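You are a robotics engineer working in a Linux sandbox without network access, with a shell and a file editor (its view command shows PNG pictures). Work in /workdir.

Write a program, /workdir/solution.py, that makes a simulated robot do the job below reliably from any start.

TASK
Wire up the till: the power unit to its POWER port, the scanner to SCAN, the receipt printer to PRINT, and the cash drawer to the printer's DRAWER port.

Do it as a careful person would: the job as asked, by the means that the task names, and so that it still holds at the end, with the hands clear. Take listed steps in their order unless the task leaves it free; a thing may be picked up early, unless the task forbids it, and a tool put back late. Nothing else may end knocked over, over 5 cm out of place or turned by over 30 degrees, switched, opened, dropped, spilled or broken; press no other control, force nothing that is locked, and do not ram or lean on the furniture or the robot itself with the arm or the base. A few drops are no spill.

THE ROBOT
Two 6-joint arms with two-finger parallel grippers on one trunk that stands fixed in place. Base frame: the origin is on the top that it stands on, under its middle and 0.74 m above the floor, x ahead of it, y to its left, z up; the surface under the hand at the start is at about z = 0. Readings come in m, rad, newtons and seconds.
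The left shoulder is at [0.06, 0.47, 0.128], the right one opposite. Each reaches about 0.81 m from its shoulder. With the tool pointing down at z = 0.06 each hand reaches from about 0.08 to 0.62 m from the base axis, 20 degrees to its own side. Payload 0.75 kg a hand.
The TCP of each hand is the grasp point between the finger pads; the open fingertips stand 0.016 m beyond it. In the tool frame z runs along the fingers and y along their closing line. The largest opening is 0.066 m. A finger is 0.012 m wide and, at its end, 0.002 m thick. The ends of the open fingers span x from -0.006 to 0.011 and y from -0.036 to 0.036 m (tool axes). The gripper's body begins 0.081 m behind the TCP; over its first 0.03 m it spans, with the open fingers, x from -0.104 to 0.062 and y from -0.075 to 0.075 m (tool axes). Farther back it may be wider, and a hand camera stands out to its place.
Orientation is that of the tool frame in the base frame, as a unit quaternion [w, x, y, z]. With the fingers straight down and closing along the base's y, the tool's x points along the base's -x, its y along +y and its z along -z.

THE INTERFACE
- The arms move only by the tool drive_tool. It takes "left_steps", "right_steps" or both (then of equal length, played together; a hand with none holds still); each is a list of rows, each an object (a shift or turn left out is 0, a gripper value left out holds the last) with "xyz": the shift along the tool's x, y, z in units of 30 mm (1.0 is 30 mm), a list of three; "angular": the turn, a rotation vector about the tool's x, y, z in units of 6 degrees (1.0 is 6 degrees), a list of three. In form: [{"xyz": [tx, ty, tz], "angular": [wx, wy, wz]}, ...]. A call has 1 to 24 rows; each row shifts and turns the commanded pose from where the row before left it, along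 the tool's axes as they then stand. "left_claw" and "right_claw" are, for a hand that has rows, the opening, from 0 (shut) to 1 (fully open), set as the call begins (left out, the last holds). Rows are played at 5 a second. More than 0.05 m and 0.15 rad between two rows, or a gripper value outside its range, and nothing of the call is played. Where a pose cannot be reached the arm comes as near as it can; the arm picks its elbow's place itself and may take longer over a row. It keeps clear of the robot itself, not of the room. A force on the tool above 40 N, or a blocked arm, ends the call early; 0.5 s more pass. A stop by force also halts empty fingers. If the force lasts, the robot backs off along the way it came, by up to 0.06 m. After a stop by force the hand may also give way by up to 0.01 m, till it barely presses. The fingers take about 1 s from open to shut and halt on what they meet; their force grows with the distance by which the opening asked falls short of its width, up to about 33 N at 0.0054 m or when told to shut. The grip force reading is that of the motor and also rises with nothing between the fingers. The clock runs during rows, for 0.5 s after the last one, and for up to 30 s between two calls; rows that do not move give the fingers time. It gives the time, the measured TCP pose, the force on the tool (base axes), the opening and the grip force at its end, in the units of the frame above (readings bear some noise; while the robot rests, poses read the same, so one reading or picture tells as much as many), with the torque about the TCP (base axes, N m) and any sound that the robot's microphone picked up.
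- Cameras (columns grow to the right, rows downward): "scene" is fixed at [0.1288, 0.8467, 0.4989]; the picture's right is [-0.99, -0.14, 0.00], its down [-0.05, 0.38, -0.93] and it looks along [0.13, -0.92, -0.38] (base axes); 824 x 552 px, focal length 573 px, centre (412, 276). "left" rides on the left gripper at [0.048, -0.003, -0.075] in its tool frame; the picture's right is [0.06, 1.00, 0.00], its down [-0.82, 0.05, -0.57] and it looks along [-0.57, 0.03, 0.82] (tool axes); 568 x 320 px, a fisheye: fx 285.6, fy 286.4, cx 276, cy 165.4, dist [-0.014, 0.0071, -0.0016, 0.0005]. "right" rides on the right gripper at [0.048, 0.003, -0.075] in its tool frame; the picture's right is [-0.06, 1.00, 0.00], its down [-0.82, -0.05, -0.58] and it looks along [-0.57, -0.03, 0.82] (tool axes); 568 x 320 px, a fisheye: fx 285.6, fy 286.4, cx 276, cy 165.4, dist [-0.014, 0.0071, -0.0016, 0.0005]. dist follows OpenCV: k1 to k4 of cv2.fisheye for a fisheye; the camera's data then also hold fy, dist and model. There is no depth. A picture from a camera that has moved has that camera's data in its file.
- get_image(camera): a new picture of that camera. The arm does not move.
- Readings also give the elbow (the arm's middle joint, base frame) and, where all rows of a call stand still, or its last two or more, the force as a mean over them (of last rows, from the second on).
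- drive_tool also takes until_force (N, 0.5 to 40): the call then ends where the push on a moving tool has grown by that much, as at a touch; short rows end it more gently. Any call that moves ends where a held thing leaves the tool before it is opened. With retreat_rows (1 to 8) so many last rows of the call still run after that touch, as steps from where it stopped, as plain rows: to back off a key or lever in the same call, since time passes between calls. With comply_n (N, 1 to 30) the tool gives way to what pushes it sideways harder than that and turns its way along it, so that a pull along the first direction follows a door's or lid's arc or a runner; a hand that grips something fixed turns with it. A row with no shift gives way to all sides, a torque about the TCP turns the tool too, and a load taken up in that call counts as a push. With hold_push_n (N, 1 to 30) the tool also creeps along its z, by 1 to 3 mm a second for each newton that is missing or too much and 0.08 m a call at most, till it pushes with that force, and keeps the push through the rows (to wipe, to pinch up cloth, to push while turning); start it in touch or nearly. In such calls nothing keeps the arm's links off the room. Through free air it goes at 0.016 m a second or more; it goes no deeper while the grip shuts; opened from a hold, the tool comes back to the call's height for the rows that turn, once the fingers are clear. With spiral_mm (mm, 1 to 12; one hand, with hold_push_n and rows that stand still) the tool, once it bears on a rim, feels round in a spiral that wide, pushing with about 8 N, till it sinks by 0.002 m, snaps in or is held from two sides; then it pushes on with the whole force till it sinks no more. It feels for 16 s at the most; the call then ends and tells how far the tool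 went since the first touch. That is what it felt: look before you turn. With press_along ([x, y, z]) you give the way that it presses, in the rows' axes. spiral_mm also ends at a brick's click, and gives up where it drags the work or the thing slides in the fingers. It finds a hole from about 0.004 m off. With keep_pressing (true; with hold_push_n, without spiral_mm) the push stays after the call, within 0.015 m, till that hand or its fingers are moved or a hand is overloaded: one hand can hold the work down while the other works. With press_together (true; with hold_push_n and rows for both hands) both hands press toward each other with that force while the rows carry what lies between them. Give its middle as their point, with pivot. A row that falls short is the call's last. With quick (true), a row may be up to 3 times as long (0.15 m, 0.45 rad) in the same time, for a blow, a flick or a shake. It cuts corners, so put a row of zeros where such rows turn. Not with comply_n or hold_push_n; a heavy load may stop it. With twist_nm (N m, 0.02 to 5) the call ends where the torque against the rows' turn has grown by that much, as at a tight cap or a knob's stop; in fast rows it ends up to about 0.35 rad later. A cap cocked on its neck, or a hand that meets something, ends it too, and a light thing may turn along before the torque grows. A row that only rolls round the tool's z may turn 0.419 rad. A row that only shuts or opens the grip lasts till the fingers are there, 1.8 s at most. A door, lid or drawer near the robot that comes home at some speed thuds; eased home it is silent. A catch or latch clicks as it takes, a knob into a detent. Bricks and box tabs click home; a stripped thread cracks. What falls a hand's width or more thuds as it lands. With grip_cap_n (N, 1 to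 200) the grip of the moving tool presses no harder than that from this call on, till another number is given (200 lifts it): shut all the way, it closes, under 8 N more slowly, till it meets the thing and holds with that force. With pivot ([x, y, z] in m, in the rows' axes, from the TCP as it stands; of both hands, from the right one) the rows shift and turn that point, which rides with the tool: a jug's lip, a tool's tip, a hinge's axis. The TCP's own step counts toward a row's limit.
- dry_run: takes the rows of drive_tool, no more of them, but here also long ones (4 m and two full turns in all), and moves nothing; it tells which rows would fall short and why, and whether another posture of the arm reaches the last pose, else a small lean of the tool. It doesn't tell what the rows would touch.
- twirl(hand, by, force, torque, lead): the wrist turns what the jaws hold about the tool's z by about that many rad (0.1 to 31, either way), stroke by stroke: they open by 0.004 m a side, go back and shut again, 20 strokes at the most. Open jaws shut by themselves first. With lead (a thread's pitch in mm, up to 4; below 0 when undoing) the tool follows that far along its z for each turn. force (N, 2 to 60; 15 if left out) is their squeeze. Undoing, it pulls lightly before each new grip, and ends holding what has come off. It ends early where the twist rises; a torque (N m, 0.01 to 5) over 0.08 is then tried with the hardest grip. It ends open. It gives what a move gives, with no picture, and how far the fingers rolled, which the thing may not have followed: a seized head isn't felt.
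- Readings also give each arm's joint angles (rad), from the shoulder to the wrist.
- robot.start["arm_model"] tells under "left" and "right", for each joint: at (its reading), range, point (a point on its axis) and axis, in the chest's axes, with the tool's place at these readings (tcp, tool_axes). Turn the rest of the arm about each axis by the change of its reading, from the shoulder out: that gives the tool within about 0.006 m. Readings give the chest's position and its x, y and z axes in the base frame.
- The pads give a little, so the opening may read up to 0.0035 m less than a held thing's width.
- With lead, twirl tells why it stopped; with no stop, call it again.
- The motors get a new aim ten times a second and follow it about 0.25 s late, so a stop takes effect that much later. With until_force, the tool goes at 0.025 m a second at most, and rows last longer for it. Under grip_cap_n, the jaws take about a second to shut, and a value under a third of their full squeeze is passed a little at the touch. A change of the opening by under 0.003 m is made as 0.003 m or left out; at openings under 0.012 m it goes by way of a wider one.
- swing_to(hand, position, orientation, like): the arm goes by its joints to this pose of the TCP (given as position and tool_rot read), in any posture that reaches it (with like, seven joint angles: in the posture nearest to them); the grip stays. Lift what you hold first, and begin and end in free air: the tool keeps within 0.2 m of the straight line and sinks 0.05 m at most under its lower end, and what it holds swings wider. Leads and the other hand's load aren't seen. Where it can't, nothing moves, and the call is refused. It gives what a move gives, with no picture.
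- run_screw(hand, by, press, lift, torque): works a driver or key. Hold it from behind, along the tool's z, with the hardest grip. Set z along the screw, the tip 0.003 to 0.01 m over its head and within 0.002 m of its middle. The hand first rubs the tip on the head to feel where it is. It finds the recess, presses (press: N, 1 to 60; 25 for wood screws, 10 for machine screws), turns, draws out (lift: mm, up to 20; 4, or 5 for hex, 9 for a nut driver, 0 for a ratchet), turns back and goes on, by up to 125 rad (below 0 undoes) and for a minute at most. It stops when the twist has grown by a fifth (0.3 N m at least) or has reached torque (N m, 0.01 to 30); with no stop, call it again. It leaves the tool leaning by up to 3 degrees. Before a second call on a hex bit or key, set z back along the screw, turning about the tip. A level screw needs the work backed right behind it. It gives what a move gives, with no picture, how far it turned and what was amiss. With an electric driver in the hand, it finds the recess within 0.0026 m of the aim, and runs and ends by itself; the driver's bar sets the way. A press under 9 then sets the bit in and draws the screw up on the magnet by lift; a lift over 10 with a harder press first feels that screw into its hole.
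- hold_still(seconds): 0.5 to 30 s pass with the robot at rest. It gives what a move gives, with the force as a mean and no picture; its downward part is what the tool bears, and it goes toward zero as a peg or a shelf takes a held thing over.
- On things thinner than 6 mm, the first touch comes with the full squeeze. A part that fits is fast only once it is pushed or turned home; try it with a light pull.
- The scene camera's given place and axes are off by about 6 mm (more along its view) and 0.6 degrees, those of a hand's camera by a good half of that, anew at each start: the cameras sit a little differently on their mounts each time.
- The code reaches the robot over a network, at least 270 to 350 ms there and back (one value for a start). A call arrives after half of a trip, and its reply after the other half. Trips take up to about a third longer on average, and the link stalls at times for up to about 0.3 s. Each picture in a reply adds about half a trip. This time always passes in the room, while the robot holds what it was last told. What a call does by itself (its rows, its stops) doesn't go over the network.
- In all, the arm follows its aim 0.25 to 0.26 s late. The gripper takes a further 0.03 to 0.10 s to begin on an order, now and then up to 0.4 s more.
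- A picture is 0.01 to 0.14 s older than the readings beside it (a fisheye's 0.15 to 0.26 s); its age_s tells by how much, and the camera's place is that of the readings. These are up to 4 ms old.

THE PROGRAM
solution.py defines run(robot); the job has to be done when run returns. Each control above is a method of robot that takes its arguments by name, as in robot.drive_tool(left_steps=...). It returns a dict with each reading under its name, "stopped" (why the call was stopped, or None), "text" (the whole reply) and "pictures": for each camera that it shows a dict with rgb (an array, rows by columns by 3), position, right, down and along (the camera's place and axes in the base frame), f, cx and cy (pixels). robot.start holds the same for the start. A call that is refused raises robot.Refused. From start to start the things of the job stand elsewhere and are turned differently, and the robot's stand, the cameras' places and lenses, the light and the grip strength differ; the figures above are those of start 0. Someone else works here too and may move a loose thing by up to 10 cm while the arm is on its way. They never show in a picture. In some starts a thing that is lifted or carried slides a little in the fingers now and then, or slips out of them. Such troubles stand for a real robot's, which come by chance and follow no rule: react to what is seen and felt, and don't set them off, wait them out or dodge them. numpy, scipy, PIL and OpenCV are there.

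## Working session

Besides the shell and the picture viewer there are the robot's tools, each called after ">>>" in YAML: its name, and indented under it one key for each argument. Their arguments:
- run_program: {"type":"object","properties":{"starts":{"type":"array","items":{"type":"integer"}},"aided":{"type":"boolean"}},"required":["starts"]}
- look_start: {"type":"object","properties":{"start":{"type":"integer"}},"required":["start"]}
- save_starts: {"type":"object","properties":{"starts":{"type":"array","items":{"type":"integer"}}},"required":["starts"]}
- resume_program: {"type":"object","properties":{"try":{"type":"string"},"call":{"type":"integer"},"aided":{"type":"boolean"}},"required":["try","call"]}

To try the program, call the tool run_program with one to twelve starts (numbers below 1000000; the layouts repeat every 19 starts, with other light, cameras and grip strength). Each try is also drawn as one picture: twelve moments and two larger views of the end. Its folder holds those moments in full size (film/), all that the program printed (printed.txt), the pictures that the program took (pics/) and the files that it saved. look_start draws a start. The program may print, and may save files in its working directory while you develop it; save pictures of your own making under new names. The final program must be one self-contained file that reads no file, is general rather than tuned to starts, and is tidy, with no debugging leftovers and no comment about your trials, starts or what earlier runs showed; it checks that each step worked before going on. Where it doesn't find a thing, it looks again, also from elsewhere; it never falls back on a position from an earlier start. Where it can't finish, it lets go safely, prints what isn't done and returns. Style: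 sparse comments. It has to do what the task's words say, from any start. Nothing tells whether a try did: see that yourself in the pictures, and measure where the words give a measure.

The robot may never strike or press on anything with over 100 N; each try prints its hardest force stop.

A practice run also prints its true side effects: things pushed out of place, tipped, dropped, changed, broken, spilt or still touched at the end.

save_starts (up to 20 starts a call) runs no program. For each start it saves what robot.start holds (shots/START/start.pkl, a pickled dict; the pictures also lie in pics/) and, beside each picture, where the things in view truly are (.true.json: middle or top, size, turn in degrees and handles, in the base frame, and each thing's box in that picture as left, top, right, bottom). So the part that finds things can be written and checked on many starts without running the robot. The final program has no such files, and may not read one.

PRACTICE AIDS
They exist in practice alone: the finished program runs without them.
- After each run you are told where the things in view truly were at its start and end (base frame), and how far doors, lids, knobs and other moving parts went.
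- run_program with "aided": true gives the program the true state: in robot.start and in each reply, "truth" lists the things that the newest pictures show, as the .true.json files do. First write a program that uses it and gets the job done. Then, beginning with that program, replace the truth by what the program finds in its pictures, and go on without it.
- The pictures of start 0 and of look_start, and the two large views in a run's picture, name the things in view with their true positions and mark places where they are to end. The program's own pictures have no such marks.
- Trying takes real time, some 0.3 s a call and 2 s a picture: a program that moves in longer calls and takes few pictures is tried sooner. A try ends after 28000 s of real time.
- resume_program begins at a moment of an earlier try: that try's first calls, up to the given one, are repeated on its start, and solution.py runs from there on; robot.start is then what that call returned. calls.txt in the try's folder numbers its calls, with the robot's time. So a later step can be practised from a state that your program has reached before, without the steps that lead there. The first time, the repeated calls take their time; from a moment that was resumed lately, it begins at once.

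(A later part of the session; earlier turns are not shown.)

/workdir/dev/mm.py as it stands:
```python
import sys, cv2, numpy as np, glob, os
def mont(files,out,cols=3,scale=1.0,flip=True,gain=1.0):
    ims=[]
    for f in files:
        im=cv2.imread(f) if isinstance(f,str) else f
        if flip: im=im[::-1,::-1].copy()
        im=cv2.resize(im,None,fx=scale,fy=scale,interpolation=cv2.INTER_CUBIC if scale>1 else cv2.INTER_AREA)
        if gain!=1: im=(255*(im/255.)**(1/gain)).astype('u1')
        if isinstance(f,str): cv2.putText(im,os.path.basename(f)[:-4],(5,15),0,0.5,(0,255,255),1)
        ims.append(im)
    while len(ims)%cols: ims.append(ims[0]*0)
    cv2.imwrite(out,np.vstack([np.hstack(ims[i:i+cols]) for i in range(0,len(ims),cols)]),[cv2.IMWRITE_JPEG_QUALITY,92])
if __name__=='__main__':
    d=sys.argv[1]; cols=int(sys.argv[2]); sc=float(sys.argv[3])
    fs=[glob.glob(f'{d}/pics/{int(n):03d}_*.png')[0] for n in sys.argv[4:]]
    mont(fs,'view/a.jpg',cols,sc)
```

>>> run_program:
  starts: [189,199,269,178,184,186,172,173,152,156,157,158]

```text
start 189: the program ran to its end; ended at 3766 s after 1955 calls; force stops 0; side effects: none; picture: runs/036_start189/film.png
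truly, at the start (base frame, m): red lead middle [0.306, 0.09, 0.004]; red plug middle [0.287, 0.311, 0.008], turned -6.0 degrees; red plug middle [0.354, -0.129, 0.008], turned -176.0 degrees; yellow lead middle [0.361, -0.259, 0.003]; yellow plug middle [0.358, -0.033, 0.008], turned 1.0 degrees; yellow plug middle [0.364, -0.485, 0.008], turned -179.0 degrees; blue lead middle [0.324, 0.097, 0.003]; blue plug middle [0.347, 0.317, 0.008], turned 0.0 degrees; blue plug middle [0.31, -0.124, 0.008], turned -171.0 degrees; black lead middle [0.321, -0.13, 0.004]; black plug middle [0.346, 0.093, 0.008], turned -6.0 degrees; black plug middle [0.295, -0.353, 0.008], turned 172.0 degrees
truly, at the end (base frame, m): red lead middle [0.267, 0.249, 0.014]; red plug middle [0.366, 0.385, 0.032], turned -90.0 degrees; red plug middle [0.367, 0.145, 0.032], turned -89.0 degrees; yellow lead middle [0.33, -0.172, 0.01]; yellow plug middle [0.229, -0.051, 0.01], turned 172.0 degrees; yellow plug middle [0.369, -0.3, 0.032], turned -89.0 degrees; blue lead middle [0.256, 0.161, 0.015]; blue plug middle [0.367, 0.27, 0.032], turned -89.0 degrees; blue plug middle [0.367, 0.075, 0.032], turned -89.0 degrees; black lead middle [0.027, -0.202, 0.005]; black plug middle [0.1, -0.092, 0.009], turned 129.0 degrees; black plug middle [0.176, -0.249, 0.009], turned 126.0 degrees; front fence middle [0.338, 0.594, 0.029], turned 0.0 degrees; lane divider middle [0.368, 0.642, 0.038], turned -90.0 degrees; fittings block middle [0.338, 0.642, 0.01], turned -90.0 degrees
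g alone and squarely
Setback: the fingers do not hold the plug alone and squarely
Setback: the fingers do not hold the plug alone and squarely
Setback: the fingers do not hold the plug alone and squarely
Setback: the fingers do not hold the plug alone and squarely
Setback: the fingers do not hold the plug alone and squarely
Setback: the fingers do not hold the plug alone and squarely
Setback: the fingers do not hold the plug alone and squarely
Setback: the fingers do not hold the plug alone and squarely
Setback: the fingers do not hold the plug alone and squarely
Setback: the fingers do not hold the plug alone and squarely
Setback: the fingers do not hold the plug alone and squarely
Setback: the fingers do not hold the plug alone and squarely
Setback: the fingers do not hold the plug alone and squarely
Setback: the fingers do not hold the plug alone and squarely
Setback: the fingers do not hold the plug alone and squarely
Setback: the fingers do not hold the plug alone and squarely
Setback: the fingers do not hold the plug alone and squarely
Setback: the fingers do not hold the plug alone and squarely
Setback: the fingers do not hold the plug alone and squarely
Setback: the fingers do not hold the plug alone and squarely
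Setback: the fingers do not hold the plug alone and squarely
Setback: the fingers do not hold the plug alone and squarely
Setback: the fingers do not hold the plug alone and squarely
Setback: the fingers do not hold the plug alone and squarely
Setback: the fingers do not hold the plug alone and squarely
Setback: the fingers do not hold the plug alone and squarely
Setback: the fingers do not hold the plug alone and squarely
Setback: the fingers do not hold the plug alone and squarely
Setback: the fingers do not hold the plug alone and squarely
Setback: the fingers do not hold the plug alone and squarely
Setback: the fingers do not hold the plug alone and squarely
Setback: the fingers do not hold the plug alone and squarely
Setback: the fingers do not hold the plug alone and squarely
Setback: the fingers do not hold the plug alone and squarely
Setback: the fingers do not hold the plug alone and squarely
Setback: the fingers do not hold the plug alone and squarely
Setback: the fingers do not hold the plug alone and squarely
Setback: the fingers do not hold the plug alone and squarely
Setback: the fingers do not hold the plug alone and squarely
Setback: the fingers do not hold the plug alone and squarely
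Not plugged in: PRINTER, PRINT, DRAWER

start 199: the program ran to its end; ended at 945 s after 547 calls; force stops 0; side effects: none; picture: runs/036_start199/film.png
truly, at the start (base frame, m): red lead middle [0.244, 0.197, 0.003]; red plug middle [0.206, 0.418, 0.008], turned 10.0 degrees; red plug middle [0.282, -0.024, 0.008], turned -170.0 degrees; yellow lead middle [0.235, -0.209, 0.003]; yellow plug middle [0.187, 0.011, 0.008], turned 18.0 degrees; yellow plug middle [0.258, -0.434, 0.008], turned -178.0 degrees; blue lead middle [0.242, 0.012, 0.003]; blue plug middle [0.218, 0.235, 0.008], turned 5.0 degrees; blue plug middle [0.267, -0.211, 0.008], turned -173.0 degrees; black lead middle [0.241, -0.117, 0.003]; black plug middle [0.21, 0.105, 0.008], turned 8.0 degrees; black plug middle [0.273, -0.338, 0.008], turned -170.0 degrees
truly, at the end (base frame, m): red lead middle [0.214, 0.256, 0.014]; red plug middle [0.317, 0.385, 0.032], turned -90.0 degrees; red plug middle [0.317, 0.145, 0.032], turned -90.0 degrees; yellow lead middle [0.201, -0.243, 0.016]; yellow plug middle [0.319, -0.168, 0.033], turned -90.0 degrees; yellow plug middle [0.319, -0.3, 0.032], turned -90.0 degrees; blue lead middle [0.205, 0.168, 0.015]; blue plug middle [0.317, 0.27, 0.032], turned -90.0 degrees; blue plug middle [0.317, 0.075, 0.032], turned -90.0 degrees; black lead middle [0.201, -0.054, 0.014]; black plug middle [0.316, 0.005, 0.032], turned -89.0 degrees; black plug middle [0.317, -0.102, 0.032], turned -90.0 degrees; display leaflet middle [0.562, 0.65, 0.133], turned -90.0 degrees
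Setback: the fingers do not hold the plug alone and squarely
Setback: the fingers did not get down
Setback: the fingers do not hold the plug alone and squarely
Setback: the fingers do not hold the plug alone and squarely
Setback: the fingers do not hold the plug alone and squarely
All four leads are plugged in.

start 269: the program ran to its end; ended at 916 s after 574 calls; force stops 0; side effects: none; picture: runs/036_start269/film.png
truly, at the start (base frame, m): red lead middle [0.236, 0.061, 0.003]; red plug middle [0.255, 0.284, 0.008], turned -5.0 degrees; red plug middle [0.216, -0.163, 0.008], turned 175.0 degrees; yellow lead middle [0.154, -0.087, 0.003]; yellow plug middle [0.163, 0.139, 0.008], turned -2.0 degrees; yellow plug middle [0.145, -0.312, 0.008], turned 178.0 degrees; blue lead middle [0.111, 0.109, 0.003]; blue plug middle [0.153, 0.329, 0.008], turned -12.0 degrees; blue plug middle [0.082, -0.112, 0.008], turned 174.0 degrees; black lead middle [0.043, -0.118, 0.003]; black plug middle [0.075, 0.104, 0.008], turned -8.0 degrees; black plug middle [0.012, -0.34, 0.008], turned 172.0 degrees
truly, at the end (base frame, m): red lead middle [0.164, 0.26, 0.013]; red plug middle [0.267, 0.385, 0.032], turned -90.0 degrees; red plug middle [0.267, 0.145, 0.032], turned -90.0 degrees; yellow lead middle [0.15, -0.232, 0.014]; yellow plug middle [0.269, -0.168, 0.032], turned -90.0 degrees; yellow plug middle [0.269, -0.3, 0.032], turned -90.0 degrees; blue lead middle [0.161, 0.154, 0.016]; blue plug middle [0.267, 0.27, 0.032], turned -89.0 degrees; blue plug middle [0.267, 0.075, 0.032], turned -88.0 degrees; black lead middle [0.167, -0.098, 0.016]; black plug middle [0.267, 0.005, 0.032], turned -90.0 degrees; black plug middle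 [0.266, -0.103, 0.032], turned -88.0 degrees; front fence middle [0.238, 0.594, 0.029], turned 0.0 degrees; lane divider middle [0.268, 0.642, 0.038], turned -90.0 degrees; fittings block middle [0.238, 0.642, 0.01], turned -90.0 degrees; price ticket middle [0.163, 0.66, 0.03], turned -90.0 degrees
Setback: the fingers do not hold the plug alone and squarely
All four leads are plugged in.

start 178: the program ran to its end; ended at 743 s after 419 calls; force stops 0; side effects: none; picture: runs/036_start178/film.png
truly, at the start (base frame, m): red lead middle [0.302, 0.125, 0.003]; red plug middle [0.305, 0.349, 0.008], turned -1.0 degrees; red plug middle [0.308, -0.098, 0.008], turned -174.0 degrees; yellow lead middle [0.294, -0.231, 0.003]; yellow plug middle [0.273, -0.006, 0.008], turned 3.0 degrees; yellow plug middle [0.316, -0.456, 0.008], turned -175.0 degrees; blue lead middle [0.245, 0.056, 0.003]; blue plug middle [0.245, 0.28, 0.008], turned 0.0 degrees; blue plug middle [0.246, -0.168, 0.008], turned -180.0 degrees; black lead middle [0.196, -0.119, 0.003]; black plug middle [0.19, 0.105, 0.008], turned 2.0 degrees; black plug middle [0.202, -0.343, 0.008], turned -178.0 degrees
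truly, at the end (base frame, m): red lead middle [0.263, 0.26, 0.014]; red plug middle [0.367, 0.385, 0.032], turned -90.0 degrees; red plug middle [0.367, 0.145, 0.032], turned -90.0 degrees; yellow lead middle [0.252, -0.246, 0.014]; yellow plug middle [0.369, -0.168, 0.032], turned -90.0 degrees; yellow plug middle [0.369, -0.3, 0.032], turned -89.0 degrees; blue lead middle [0.255, 0.17, 0.015]; blue plug middle [0.367, 0.27, 0.032], turned -90.0 degrees; blue plug middle [0.367, 0.075, 0.033], turned -90.0 degrees; black lead middle [0.251, -0.052, 0.015]; black plug middle [0.366, 0.006, 0.032], turned -92.0 degrees; black plug middle [0.367, -0.102, 0.032], turned -89.0 degrees
All four leads are plugged in.

start 184: the program ran to its end; ended at 664 s after 381 calls; force stops 0; side effects: none; picture: runs/036_start184/film.png
truly, at the start (base frame, m): red lead middle [0.326, 0.162, 0.004]; red plug middle [0.35, 0.386, 0.008], turned -8.0 degrees; red plug middle [0.3, -0.061, 0.011], turned 171.0 degrees; yellow lead middle [0.264, -0.127, 0.004]; yellow plug middle [0.305, 0.095, 0.008], turned -15.0 degrees; yellow plug middle [0.251, -0.352, 0.008], turned -179.0 degrees; blue lead middle [0.283, 0.094, 0.003]; blue plug middle [0.257, 0.316, 0.008], turned 7.0 degrees; blue plug middle [0.312, -0.128, 0.008], turned -174.0 degrees; black lead middle [0.269, -0.159, 0.004]; black plug middle [0.245, 0.064, 0.008], turned 6.0 degrees; black plug middle [0.301, -0.38, 0.008], turned -173.0 degrees
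truly, at the end (base frame, m): red lead middle [0.265, 0.254, 0.013]; red plug middle [0.367, 0.385, 0.032], turned -90.0 degrees; red plug middle [0.367, 0.145, 0.032], turned -90.0 degrees; yellow lead middle [0.25, -0.234, 0.015]; yellow plug middle [0.369, -0.168, 0.032], turned -90.0 degrees; yellow plug middle [0.368, -0.3, 0.032], turned -90.0 degrees; blue lead middle [0.257, 0.164, 0.012]; blue plug middle [0.366, 0.27, 0.032], turned -89.0 degrees; blue plug middle [0.367, 0.075, 0.033], turned -90.0 degrees; black lead middle [0.251, -0.053, 0.014]; black plug middle [0.367, 0.005, 0.032], turned -91.0 degrees; black plug middle [0.367, -0.102, 0.032], turned -90.0 degrees
Setback: the fingers do not hold the plug alone and squarely
All four leads are plugged in.

start 186: the program ran to its end; ended at 770 s after 420 calls; force stops 0; side effects: none; picture: runs/036_start186/film.png
truly, at the start (base frame, m): red lead middle [0.329, 0.056, 0.003]; red plug middle [0.308, 0.279, 0.008], turned 5.0 degrees; red plug middle [0.349, -0.167, 0.008], turned -175.0 degrees; yellow lead middle [0.291, -0.181, 0.003]; yellow plug middle [0.26, 0.043, 0.008], turned 9.0 degrees; yellow plug middle [0.322, -0.405, 0.008], turned -172.0 degrees; blue lead middle [0.249, 0.041, 0.003]; blue plug middle [0.27, 0.263, 0.008], turned -5.0 degrees; blue plug middle [0.232, -0.183, 0.008], turned 175.0 degrees; black lead middle [0.292, -0.069, 0.003]; black plug middle [0.241, 0.148, 0.008], turned 21.0 degrees; black plug middle [0.324, -0.291, 0.008], turned -172.0 degrees
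truly, at the end (base frame, m): red lead middle [0.263, 0.26, 0.015]; red plug middle [0.367, 0.385, 0.032], turned -90.0 degrees; red plug middle [0.367, 0.145, 0.032], turned -90.0 degrees; yellow lead middle [0.252, -0.237, 0.014]; yellow plug middle [0.369, -0.168, 0.033], turned -90.0 degrees; yellow plug middle [0.369, -0.3, 0.032], turned -90.0 degrees; blue lead middle [0.259, 0.157, 0.014]; blue plug middle [0.367, 0.27, 0.032], turned -90.0 degrees; blue plug middle [0.367, 0.075, 0.032], turned -89.0 degrees; black lead middle [0.266, -0.09, 0.017]; black plug middle [0.367, 0.005, 0.032], turned -90.0 degrees; black plug middle [0.367, -0.102, 0.032], turned -89.0 degrees
All four leads are plugged in.

start 172: the program ran to its end; ended at 771 s after 429 calls; force stops 1, the hardest at 43 N; side effects: none; picture: runs/036_start172/film.png
truly, at the start (base frame, m): red lead middle [0.331, 0.063, 0.003]; red plug middle [0.344, 0.287, 0.008], turned -3.0 degrees; red plug middle [0.318, -0.161, 0.008], turned 177.0 degrees; yellow lead middle [0.322, -0.25, 0.003]; yellow plug middle [0.339, -0.025, 0.008], turned -4.0 degrees; yellow plug middle [0.304, -0.475, 0.008], turned 176.0 degrees; blue lead middle [0.202, 0.151, 0.003]; blue plug middle [0.259, 0.368, 0.008], turned -15.0 degrees; blue plug middle [0.145, -0.066, 0.008], turned 165.0 degrees; black lead middle [0.205, -0.109, 0.003]; black plug middle [0.171, 0.113, 0.008], turned 10.0 degrees; black plug middle [0.237, -0.331, 0.008], turned -172.0 degrees
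truly, at the end (base frame, m): red lead middle [0.264, 0.258, 0.013]; red plug middle [0.367, 0.385, 0.032], turned -90.0 degrees; red plug middle [0.367, 0.145, 0.032], turned -90.0 degrees; yellow lead middle [0.251, -0.244, 0.017]; yellow plug middle [0.369, -0.168, 0.032], turned -90.0 degrees; yellow plug middle [0.369, -0.3, 0.032], turned -89.0 degrees; blue lead middle [0.272, 0.141, 0.02]; blue plug middle [0.367, 0.27, 0.032], turned -89.0 degrees; blue plug middle [0.367, 0.075, 0.032], turned -89.0 degrees; black lead middle [0.253, -0.058, 0.014]; black plug middle [0.367, 0.006, 0.032], turned -92.0 degrees; black plug middle [0.367, -0.102, 0.032], turned -89.0 degrees; front fence middle [0.338, 0.594, 0.029], turned 0.0 degrees; price ticket middle [0.213, 0.66, 0.03], turned -90.0 degrees; price ticket middle [0.263, 0.66, 0.03], turned -90.0 degrees; lane divider middle [0.368, 0.642, 0.038], turned -90.0 degrees
All four leads are plugged in.

start 173: the program ran to its end; ended at 670 s after 389 calls; force stops 0; side effects: none; picture: runs/036_start173/film.png
truly, at the start (base frame, m): red lead middle [0.335, 0.221, 0.003]; red plug middle [0.347, 0.445, 0.008], turned -3.0 degrees; red plug middle [0.324, -0.002, 0.008], turned 177.0 degrees; yellow lead middle [0.252, -0.061, 0.003]; yellow plug middle [0.276, 0.164, 0.008], turned -4.0 degrees; yellow plug middle [0.23, -0.286, 0.008], turned 175.0 degrees; blue lead middle [0.221, 0.105, 0.003]; blue plug middle [0.215, 0.328, 0.008], turned 2.0 degrees; blue plug middle [0.226, -0.119, 0.008], turned -180.0 degrees; black lead middle [0.3, -0.129, 0.004]; black plug middle [0.229, 0.081, 0.009], turned 30.0 degrees; black plug middle [0.341, -0.348, 0.008], turned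 -169.0 degrees
truly, at the end (base frame, m): red lead middle [0.263, 0.259, 0.014]; red plug middle [0.367, 0.385, 0.032], turned -90.0 degrees; red plug middle [0.367, 0.145, 0.032], turned -90.0 degrees; yellow lead middle [0.251, -0.239, 0.014]; yellow plug middle [0.369, -0.168, 0.033], turned -90.0 degrees; yellow plug middle [0.369, -0.3, 0.032], turned -90.0 degrees; blue lead middle [0.255, 0.169, 0.015]; blue plug middle [0.367, 0.27, 0.032], turned -90.0 degrees; blue plug middle [0.367, 0.075, 0.032], turned -89.0 degrees; black lead middle [0.253, -0.06, 0.014]; black plug middle [0.367, 0.005, 0.032], turned -91.0 degrees; black plug middle [0.367, -0.102, 0.032], turned -89.0 degrees; fittings block middle [0.338, 0.642, 0.01], turned -90.0 degrees
Setback: the fingers did not get down
All four leads are plugged in.

start 152: the program ran to its end; ended at 757 s after 434 calls; force stops 0; side effects: none; picture: runs/036_start152/film.png
truly, at the start (base frame, m): red lead middle [0.338, 0.09, 0.003]; red plug middle [0.338, 0.315, 0.008], turned 0.0 degrees; red plug middle [0.332, -0.134, 0.008], turned 176.0 degrees; yellow lead middle [0.334, -0.257, 0.003]; yellow plug middle [0.35, -0.033, 0.008], turned 3.0 degrees; yellow plug middle [0.309, -0.481, 0.008], turned 175.0 degrees; blue lead middle [0.259, -0.041, 0.003]; blue plug middle [0.224, 0.18, 0.008], turned 9.0 degrees; blue plug middle [0.295, -0.262, 0.008], turned -171.0 degrees; black lead middle [0.178, -0.15, 0.003]; black plug middle [0.15, 0.072, 0.008], turned 7.0 degrees; black plug middle [0.206, -0.372, 0.008], turned -173.0 degrees
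truly, at the end (base frame, m): red lead middle [0.263, 0.261, 0.014]; red plug middle [0.367, 0.385, 0.032], turned -90.0 degrees; red plug middle [0.367, 0.145, 0.032], turned -90.0 degrees; yellow lead middle [0.251, -0.244, 0.017]; yellow plug middle [0.369, -0.168, 0.033], turned -90.0 degrees; yellow plug middle [0.369, -0.3, 0.032], turned -90.0 degrees; blue lead middle [0.255, 0.17, 0.015]; blue plug middle [0.367, 0.27, 0.032], turned -90.0 degrees; blue plug middle [0.367, 0.075, 0.033], turned -90.0 degrees; black lead middle [0.254, -0.058, 0.013]; black plug middle [0.367, 0.005, 0.032], turned -90.0 degrees; black plug middle [0.367, -0.102, 0.032], turned -89.0 degrees
Setback: the fingers do not hold the plug alone and squarely
Setback: the plug cannot be taken
Setback: the plug cannot be taken
Setback: the plug cannot be taken
Setback: the plug cannot be taken
All four leads are plugged in.

start 156: the program ran to its end; ended at 774 s after 435 calls; force stops 0; side effects: none; picture: runs/036_start156/film.png
truly, at the start (base frame, m): red lead middle [0.335, 0.177, 0.003]; red plug middle [0.333, 0.402, 0.008], turned 0.0 degrees; red plug middle [0.336, -0.047, 0.008], turned -180.0 degrees; yellow lead middle [0.259, -0.18, 0.003]; yellow plug middle [0.271, 0.045, 0.008], turned -3.0 degrees; yellow plug middle [0.246, -0.406, 0.008], turned 177.0 degrees; blue lead middle [0.305, -0.038, 0.003]; blue plug middle [0.272, 0.183, 0.008], turned 9.0 degrees; blue plug middle [0.339, -0.26, 0.008], turned -171.0 degrees; black lead middle [0.119, -0.025, 0.003]; black plug middle [0.161, 0.195, 0.008], turned -11.0 degrees; black plug middle [0.076, -0.245, 0.008], turned 169.0 degrees; front fence middle [0.338, 0.544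, 0.029], turned 0.0 degrees; lane divider middle [0.368, 0.592, 0.038], turned -90.0 degrees; price ticket middle [0.263, 0.61, 0.03], turned -90.0 degrees; lane divider middle [0.368, 0.64, 0.038], turned -90.0 degrees
truly, at the end (base frame, m): red lead middle [0.265, 0.216, 0.014]; red plug middle [0.366, 0.335, 0.032], turned -90.0 degrees; red plug middle [0.367, 0.095, 0.032], turned -90.0 degrees; yellow lead middle [0.25, -0.287, 0.015]; yellow plug middle [0.369, -0.218, 0.032], turned -90.0 degrees; yellow plug middle [0.369, -0.35, 0.032], turned -90.0 degrees; blue lead middle [0.255, 0.119, 0.015]; blue plug middle [0.367, 0.22, 0.032], turned -90.0 degrees; blue plug middle [0.367, 0.025, 0.032], turned -90.0 degrees; black lead middle [0.251, -0.102, 0.014]; black plug middle [0.367, -0.045, 0.032], turned -91.0 degrees; black plug middle [0.367, -0.152, 0.032], turned -90.0 degrees; front fence middle [0.338, 0.544, 0.029], turned 0.0 degrees; price ticket middle [0.263, 0.61, 0.03], turned -90.0 degrees; lane divider middle [0.368, 0.592, 0.038], turned -90.0 degrees; fittings block middle [0.338, 0.592, 0.01], turned -90.0 degrees
Setback: the fingers did not get down
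All four leads are plugged in.

start 157: the program ran to its end; ended at 603 s after 358 calls; force stops 0; side effects: none; picture: runs/036_start157/film.png
truly, at the start (base frame, m): red lead middle [0.3, 0.099, 0.003]; red plug middle [0.276, 0.322, 0.008], turned 6.0 degrees; red plug middle [0.324, -0.124, 0.008], turned -174.0 degrees; yellow lead middle [0.178, -0.158, 0.004]; yellow plug middle [0.128, 0.062, 0.008], turned 9.0 degrees; yellow plug middle [0.237, -0.376, 0.008], turned -166.0 degrees; blue lead middle [0.228, 0.016, 0.003]; blue plug middle [0.248, 0.239, 0.008], turned -5.0 degrees; blue plug middle [0.21, -0.207, 0.008], turned 175.0 degrees; black lead middle [0.18, -0.043, 0.003]; black plug middle [0.191, 0.178, 0.008], turned 2.0 degrees; black plug middle [0.169, -0.261, 0.008], turned -168.0 degrees
truly, at the end (base frame, m): red lead middle [0.263, 0.262, 0.015]; red plug middle [0.367, 0.385, 0.032], turned -90.0 degrees; red plug middle [0.367, 0.145, 0.032], turned -90.0 degrees; yellow lead middle [0.251, -0.233, 0.015]; yellow plug middle [0.369, -0.168, 0.033], turned -90.0 degrees; yellow plug middle [0.369, -0.3, 0.032], turned -90.0 degrees; blue lead middle [0.255, 0.169, 0.014]; blue plug middle [0.367, 0.27, 0.032], turned -90.0 degrees; blue plug middle [0.367, 0.075, 0.033], turned -90.0 degrees; black lead middle [0.265, -0.088, 0.016]; black plug middle [0.367, 0.005, 0.032], turned -89.0 degrees; black plug middle [0.367, -0.103, 0.032], turned -88.0 degrees
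All four leads are plugged in.

start 158: the program ran to its end; ended at 761 s after 544 calls; force stops 0; side effects: none; picture: runs/036_start158/film.png
truly, at the start (base frame, m): red lead middle [0.275, 0.183, 0.003]; red plug middle [0.217, 0.399, 0.008], turned 15.0 degrees; red plug middle [0.332, -0.034, 0.008], turned -165.0 degrees; yellow lead middle [0.227, -0.199, 0.003]; yellow plug middle [0.249, 0.026, 0.008], turned -6.0 degrees; yellow plug middle [0.202, -0.423, 0.008], turned 174.0 degrees; blue lead middle [0.229, 0.01, 0.003]; blue plug middle [0.254, 0.233, 0.008], turned -5.0 degrees; blue plug middle [0.19, -0.211, 0.008], turned 165.0 degrees; black lead middle [0.128, -0.009, 0.003]; black plug middle [0.147, 0.214, 0.008], turned -5.0 degrees; black plug middle [0.109, -0.232, 0.008], turned 175.0 degrees
truly, at the end (base frame, m): red lead middle [0.263, 0.26, 0.015]; red plug middle [0.367, 0.385, 0.032], turned -90.0 degrees; red plug middle [0.367, 0.145, 0.032], turned -90.0 degrees; yellow lead middle [0.251, -0.244, 0.014]; yellow plug middle [0.369, -0.168, 0.032], turned -90.0 degrees; yellow plug middle [0.369, -0.3, 0.032], turned -90.0 degrees; blue lead middle [0.255, 0.166, 0.014]; blue plug middle [0.366, 0.269, 0.032], turned -88.0 degrees; blue plug middle [0.367, 0.075, 0.032], turned -90.0 degrees; black lead middle [0.251, -0.052, 0.014]; black plug middle [0.367, 0.005, 0.032], turned -90.0 degrees; black plug middle [0.367, -0.102, 0.032], turned -90.0 degrees; front fence middle [0.338, 0.594, 0.029], turned 0.0 degrees; price ticket middle [0.213, 0.66, 0.03], turned -90.0 degrees; price ticket middle [0.263, 0.66, 0.03], turned -90.0 degrees; lane divider middle [0.368, 0.642, 0.038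], turned -90.0 degrees
All four leads are plugged in.
```

```bash
cd /workdir/runs/036_start189 && uniq -c printed.txt | head -40; ls pics | wc -l; sed -n 1,5p calls.txt; cat ../../dev/fv.py
```

```text
     48 Setback: the fingers do not hold the plug alone and squarely
      1 Not plugged in: PRINTER, PRINT, DRAWER
984
1 3.1 s drive_tool
2 5.8 s drive_tool
3 6.1 s get_image
4 9.3 s drive_tool
5 9.7 s get_image
"""fv.py cols scale run from to [step]: pictures of a run of the final build"""
import sys,glob,cv2,os,re; sys.path.insert(0,'/workdir/dev')
from mm import mont
r=sys.argv[3].replace('.','_start'); fs=sorted(glob.glob(f'/workdir/runs/{r}/pics/*.png'),key=lambda f:int(os.path.basename(f).split('_')[0]))
num=lambda f:int(os.path.basename(f).split('_')[0])
if ',' in sys.argv[4]: sel=[f for f in fs if num(f) in map(int,sys.argv[4].strip(',').split(','))]
else: sel=[f for f in fs if int(sys.argv[4])<=num(f)<=int(sys.argv[5])][::int(sys.argv[6]) if len(sys.argv)>6 else 1]
ims=[]
for f in sel:
    im=cv2.imread(f)[::-1,::-1].copy(); im=(255*(im/255)**.75).astype('u1'); cv2.putText(im,os.path.basename(f)[:-4],(5,24),0,.9,(0,255,255),2); ims.append(im)
mont(ims,'/workdir/view/a.jpg',int(sys.argv[1]),float(sys.argv[2]),flip=False); print(len(ims))
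```

View /workdir/runs/036_start189/film.png

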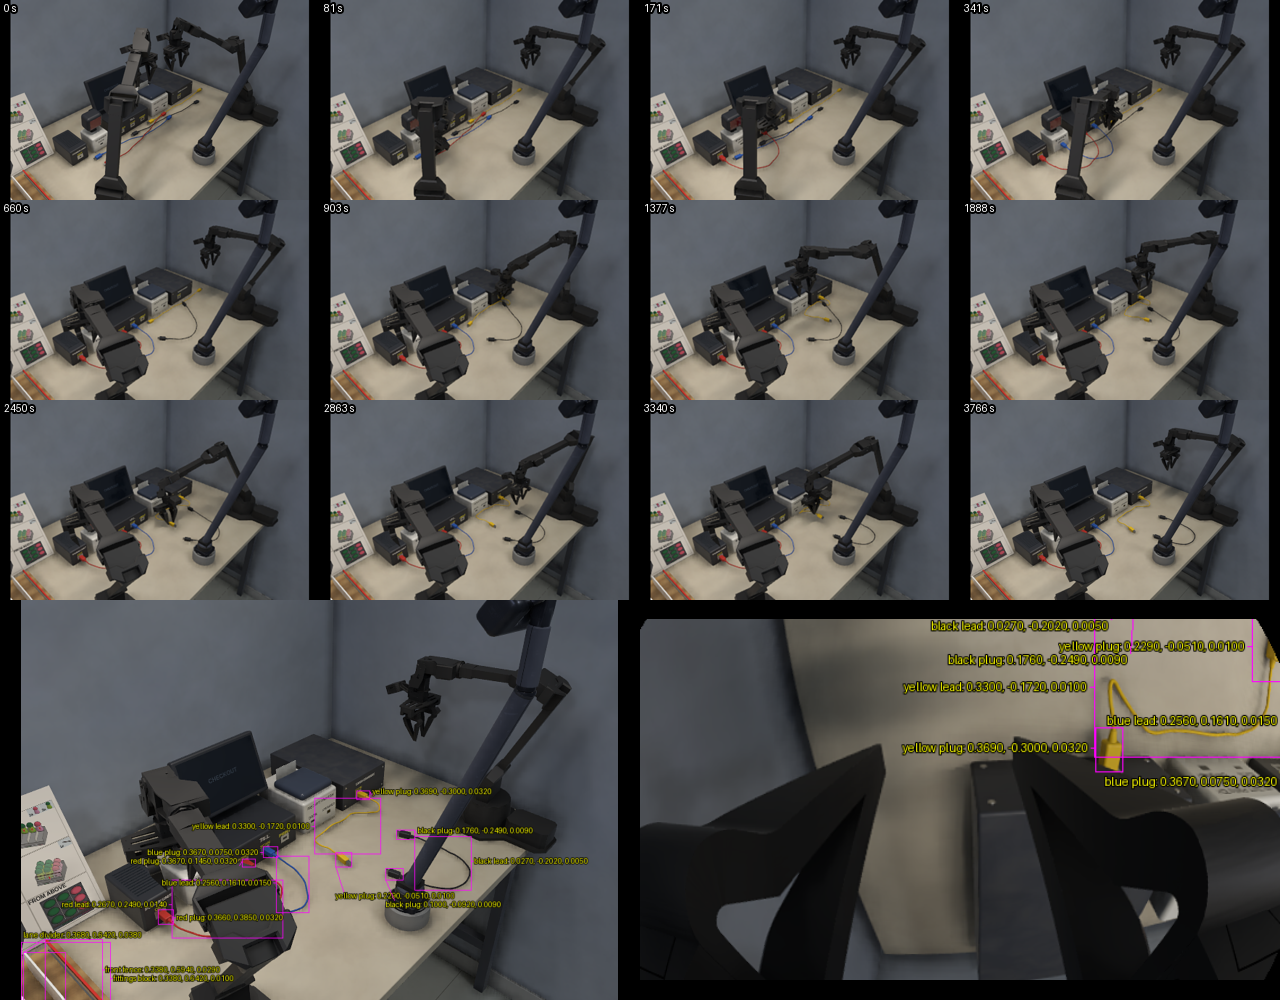

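```bash
cd /workdir/dev && ls ../runs/036_start189/pics/*.png | wc -l; ls ../runs/036_start189/pics/*.png | xargs -n1 basename | sort -n | tr '\n' ' ' | cut -c1-2500; awk '{print $1,$2}' ../runs/036_start189/calls.txt | awk 'NR%50==0' | tr '\n' ';'
```

```text
492
000_left.png 000_right.png 000_scene.png 004_right.png 006_right.png 009_right.png 011_right.png 014_right.png 016_right.png 019_right.png 023_left.png 025_left.png 028_left.png 030_left.png 033_left.png 035_left.png 038_left.png 040_left.png 043_left.png 045_left.png 049_left.png 057_left.png 063_left.png 066_left.png 068_left.png 082_left.png 084_left.png 087_left.png 089_left.png 093_left.png 101_left.png 108_left.png 110_left.png 112_left.png 126_left.png 129_left.png 131_left.png 133_left.png 137_left.png 141_left.png 148_left.png 154_left.png 156_left.png 158_left.png 171_left.png 173_left.png 175_left.png 177_left.png 181_left.png 188_left.png 194_left.png 196_left.png 198_left.png 215_left.png 219_right.png 222_left.png 224_left.png 241_right.png 243_right.png 247_left.png 249_left.png 252_left.png 260_left.png 266_right.png 268_right.png 272_left.png 274_left.png 277_left.png 284_left.png 290_right.png 292_right.png 294_right.png 297_right.png 300_right.png 306_right.png 311_right.png 314_right.png 316_right.png 318_right.png 334_right.png 336_right.png 339_left.png 341_left.png 345_left.png 351_left.png 357_right.png 359_right.png 362_right.png 364_right.png 367_right.png 373_right.png 378_right.png 380_right.png 383_right.png 385_right.png 388_right.png 394_right.png 399_right.png 401_right.png 405_left.png 407_left.png 423_right.png 425_right.png 428_left.png 430_left.png 433_left.png 440_left.png 446_right.png 448_right.png 450_right.png 452_right.png 455_right.png 462_right.png 467_right.png 469_right.png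 472_left.png 474_left.png 477_left.png 484_left.png 490_right.png 492_right.png 494_right.png 496_right.png 498_right.png 501_right.png 504_right.png 511_right.png 516_right.png 518_right.png 520_right.png 535_right.png 537_right.png 539_right.png 541_right.png 544_right.png 550_right.png 555_right.png 557_right.png 559_right.png 562_right.png 564_right.png 580_right.png 582_right.png 584_right.png 588_right.png 594_right.png 599_right.png 601_right.png 603_right.png 606_right.png 612_right.png 618_right.png 620_right.png 622_right.png 637_right.png 639_right.png 641_right.png 643_right.png 647_right.png 653_right.png 658_right.png 660_right.png 662_right.png 664_right.png 667_right.png 673_right.png 679_right.png 681_right.png 683_right.png 685_right.png 701_right.png 703_right.png 706_right.png 708_right.png 712_right.png 718_right.png 724_right.png 726_right.png 729_right.png 731_right.png 734_right.png 740_right.png 747_right.png 749_rig
50 91.8;100 176.3;150 261.2;200 361.7;250 467.9;300 560.5;350 648.1;400 754.5;450 852.4;500 942.5;550 1041.6;600 1139.1;650 1242.6;700 1341.0;750 1435.1;800 1527.2;850 1615.0;900 1702.6;950 1804.3;1000 1891.6;1050 1985.9;1100 2091.3;1150 2203.1;1200 2312.8;1250 2407.5;1300 2503.5;1350 2593.6;1400 2690.4;1450 2787.9;1500 2878.3;1550 2982.7;1600 3061.9;1650 3148.5;1700 3243.4;1750 3337.6;1800 3442.3;1850 3551.5;1900 3661.2;1950 3756.2;
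```

```bash
cd /workdir/dev && python3 fv.py 4 0.7 036.189 215 320
```

```text
26
```

View /workdir/view/a.jpg

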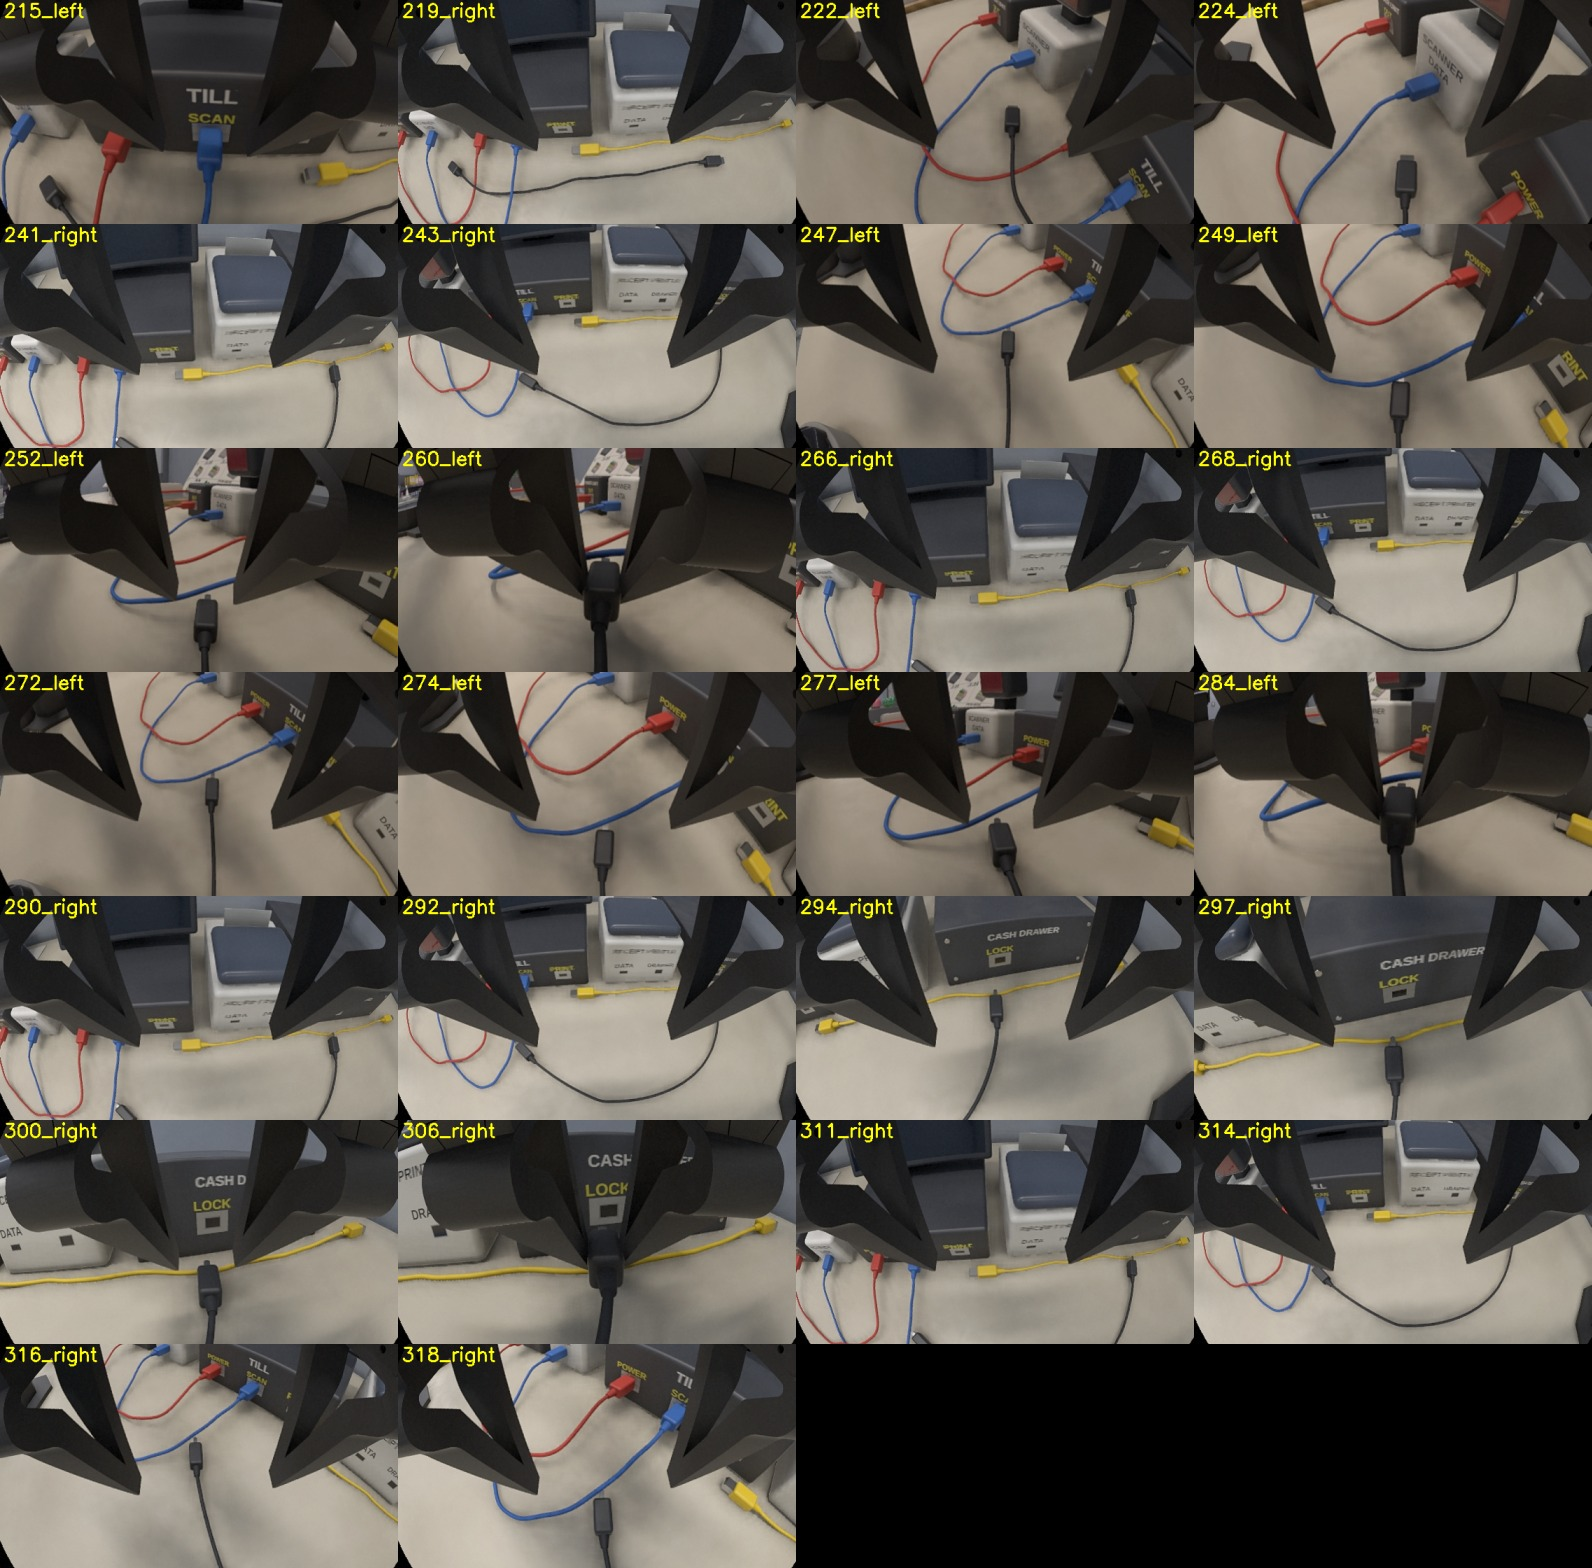

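```bash
cd /workdir/dev && python3 fv.py 4 0.7 036.189 540 790 3
```

```text
21
```

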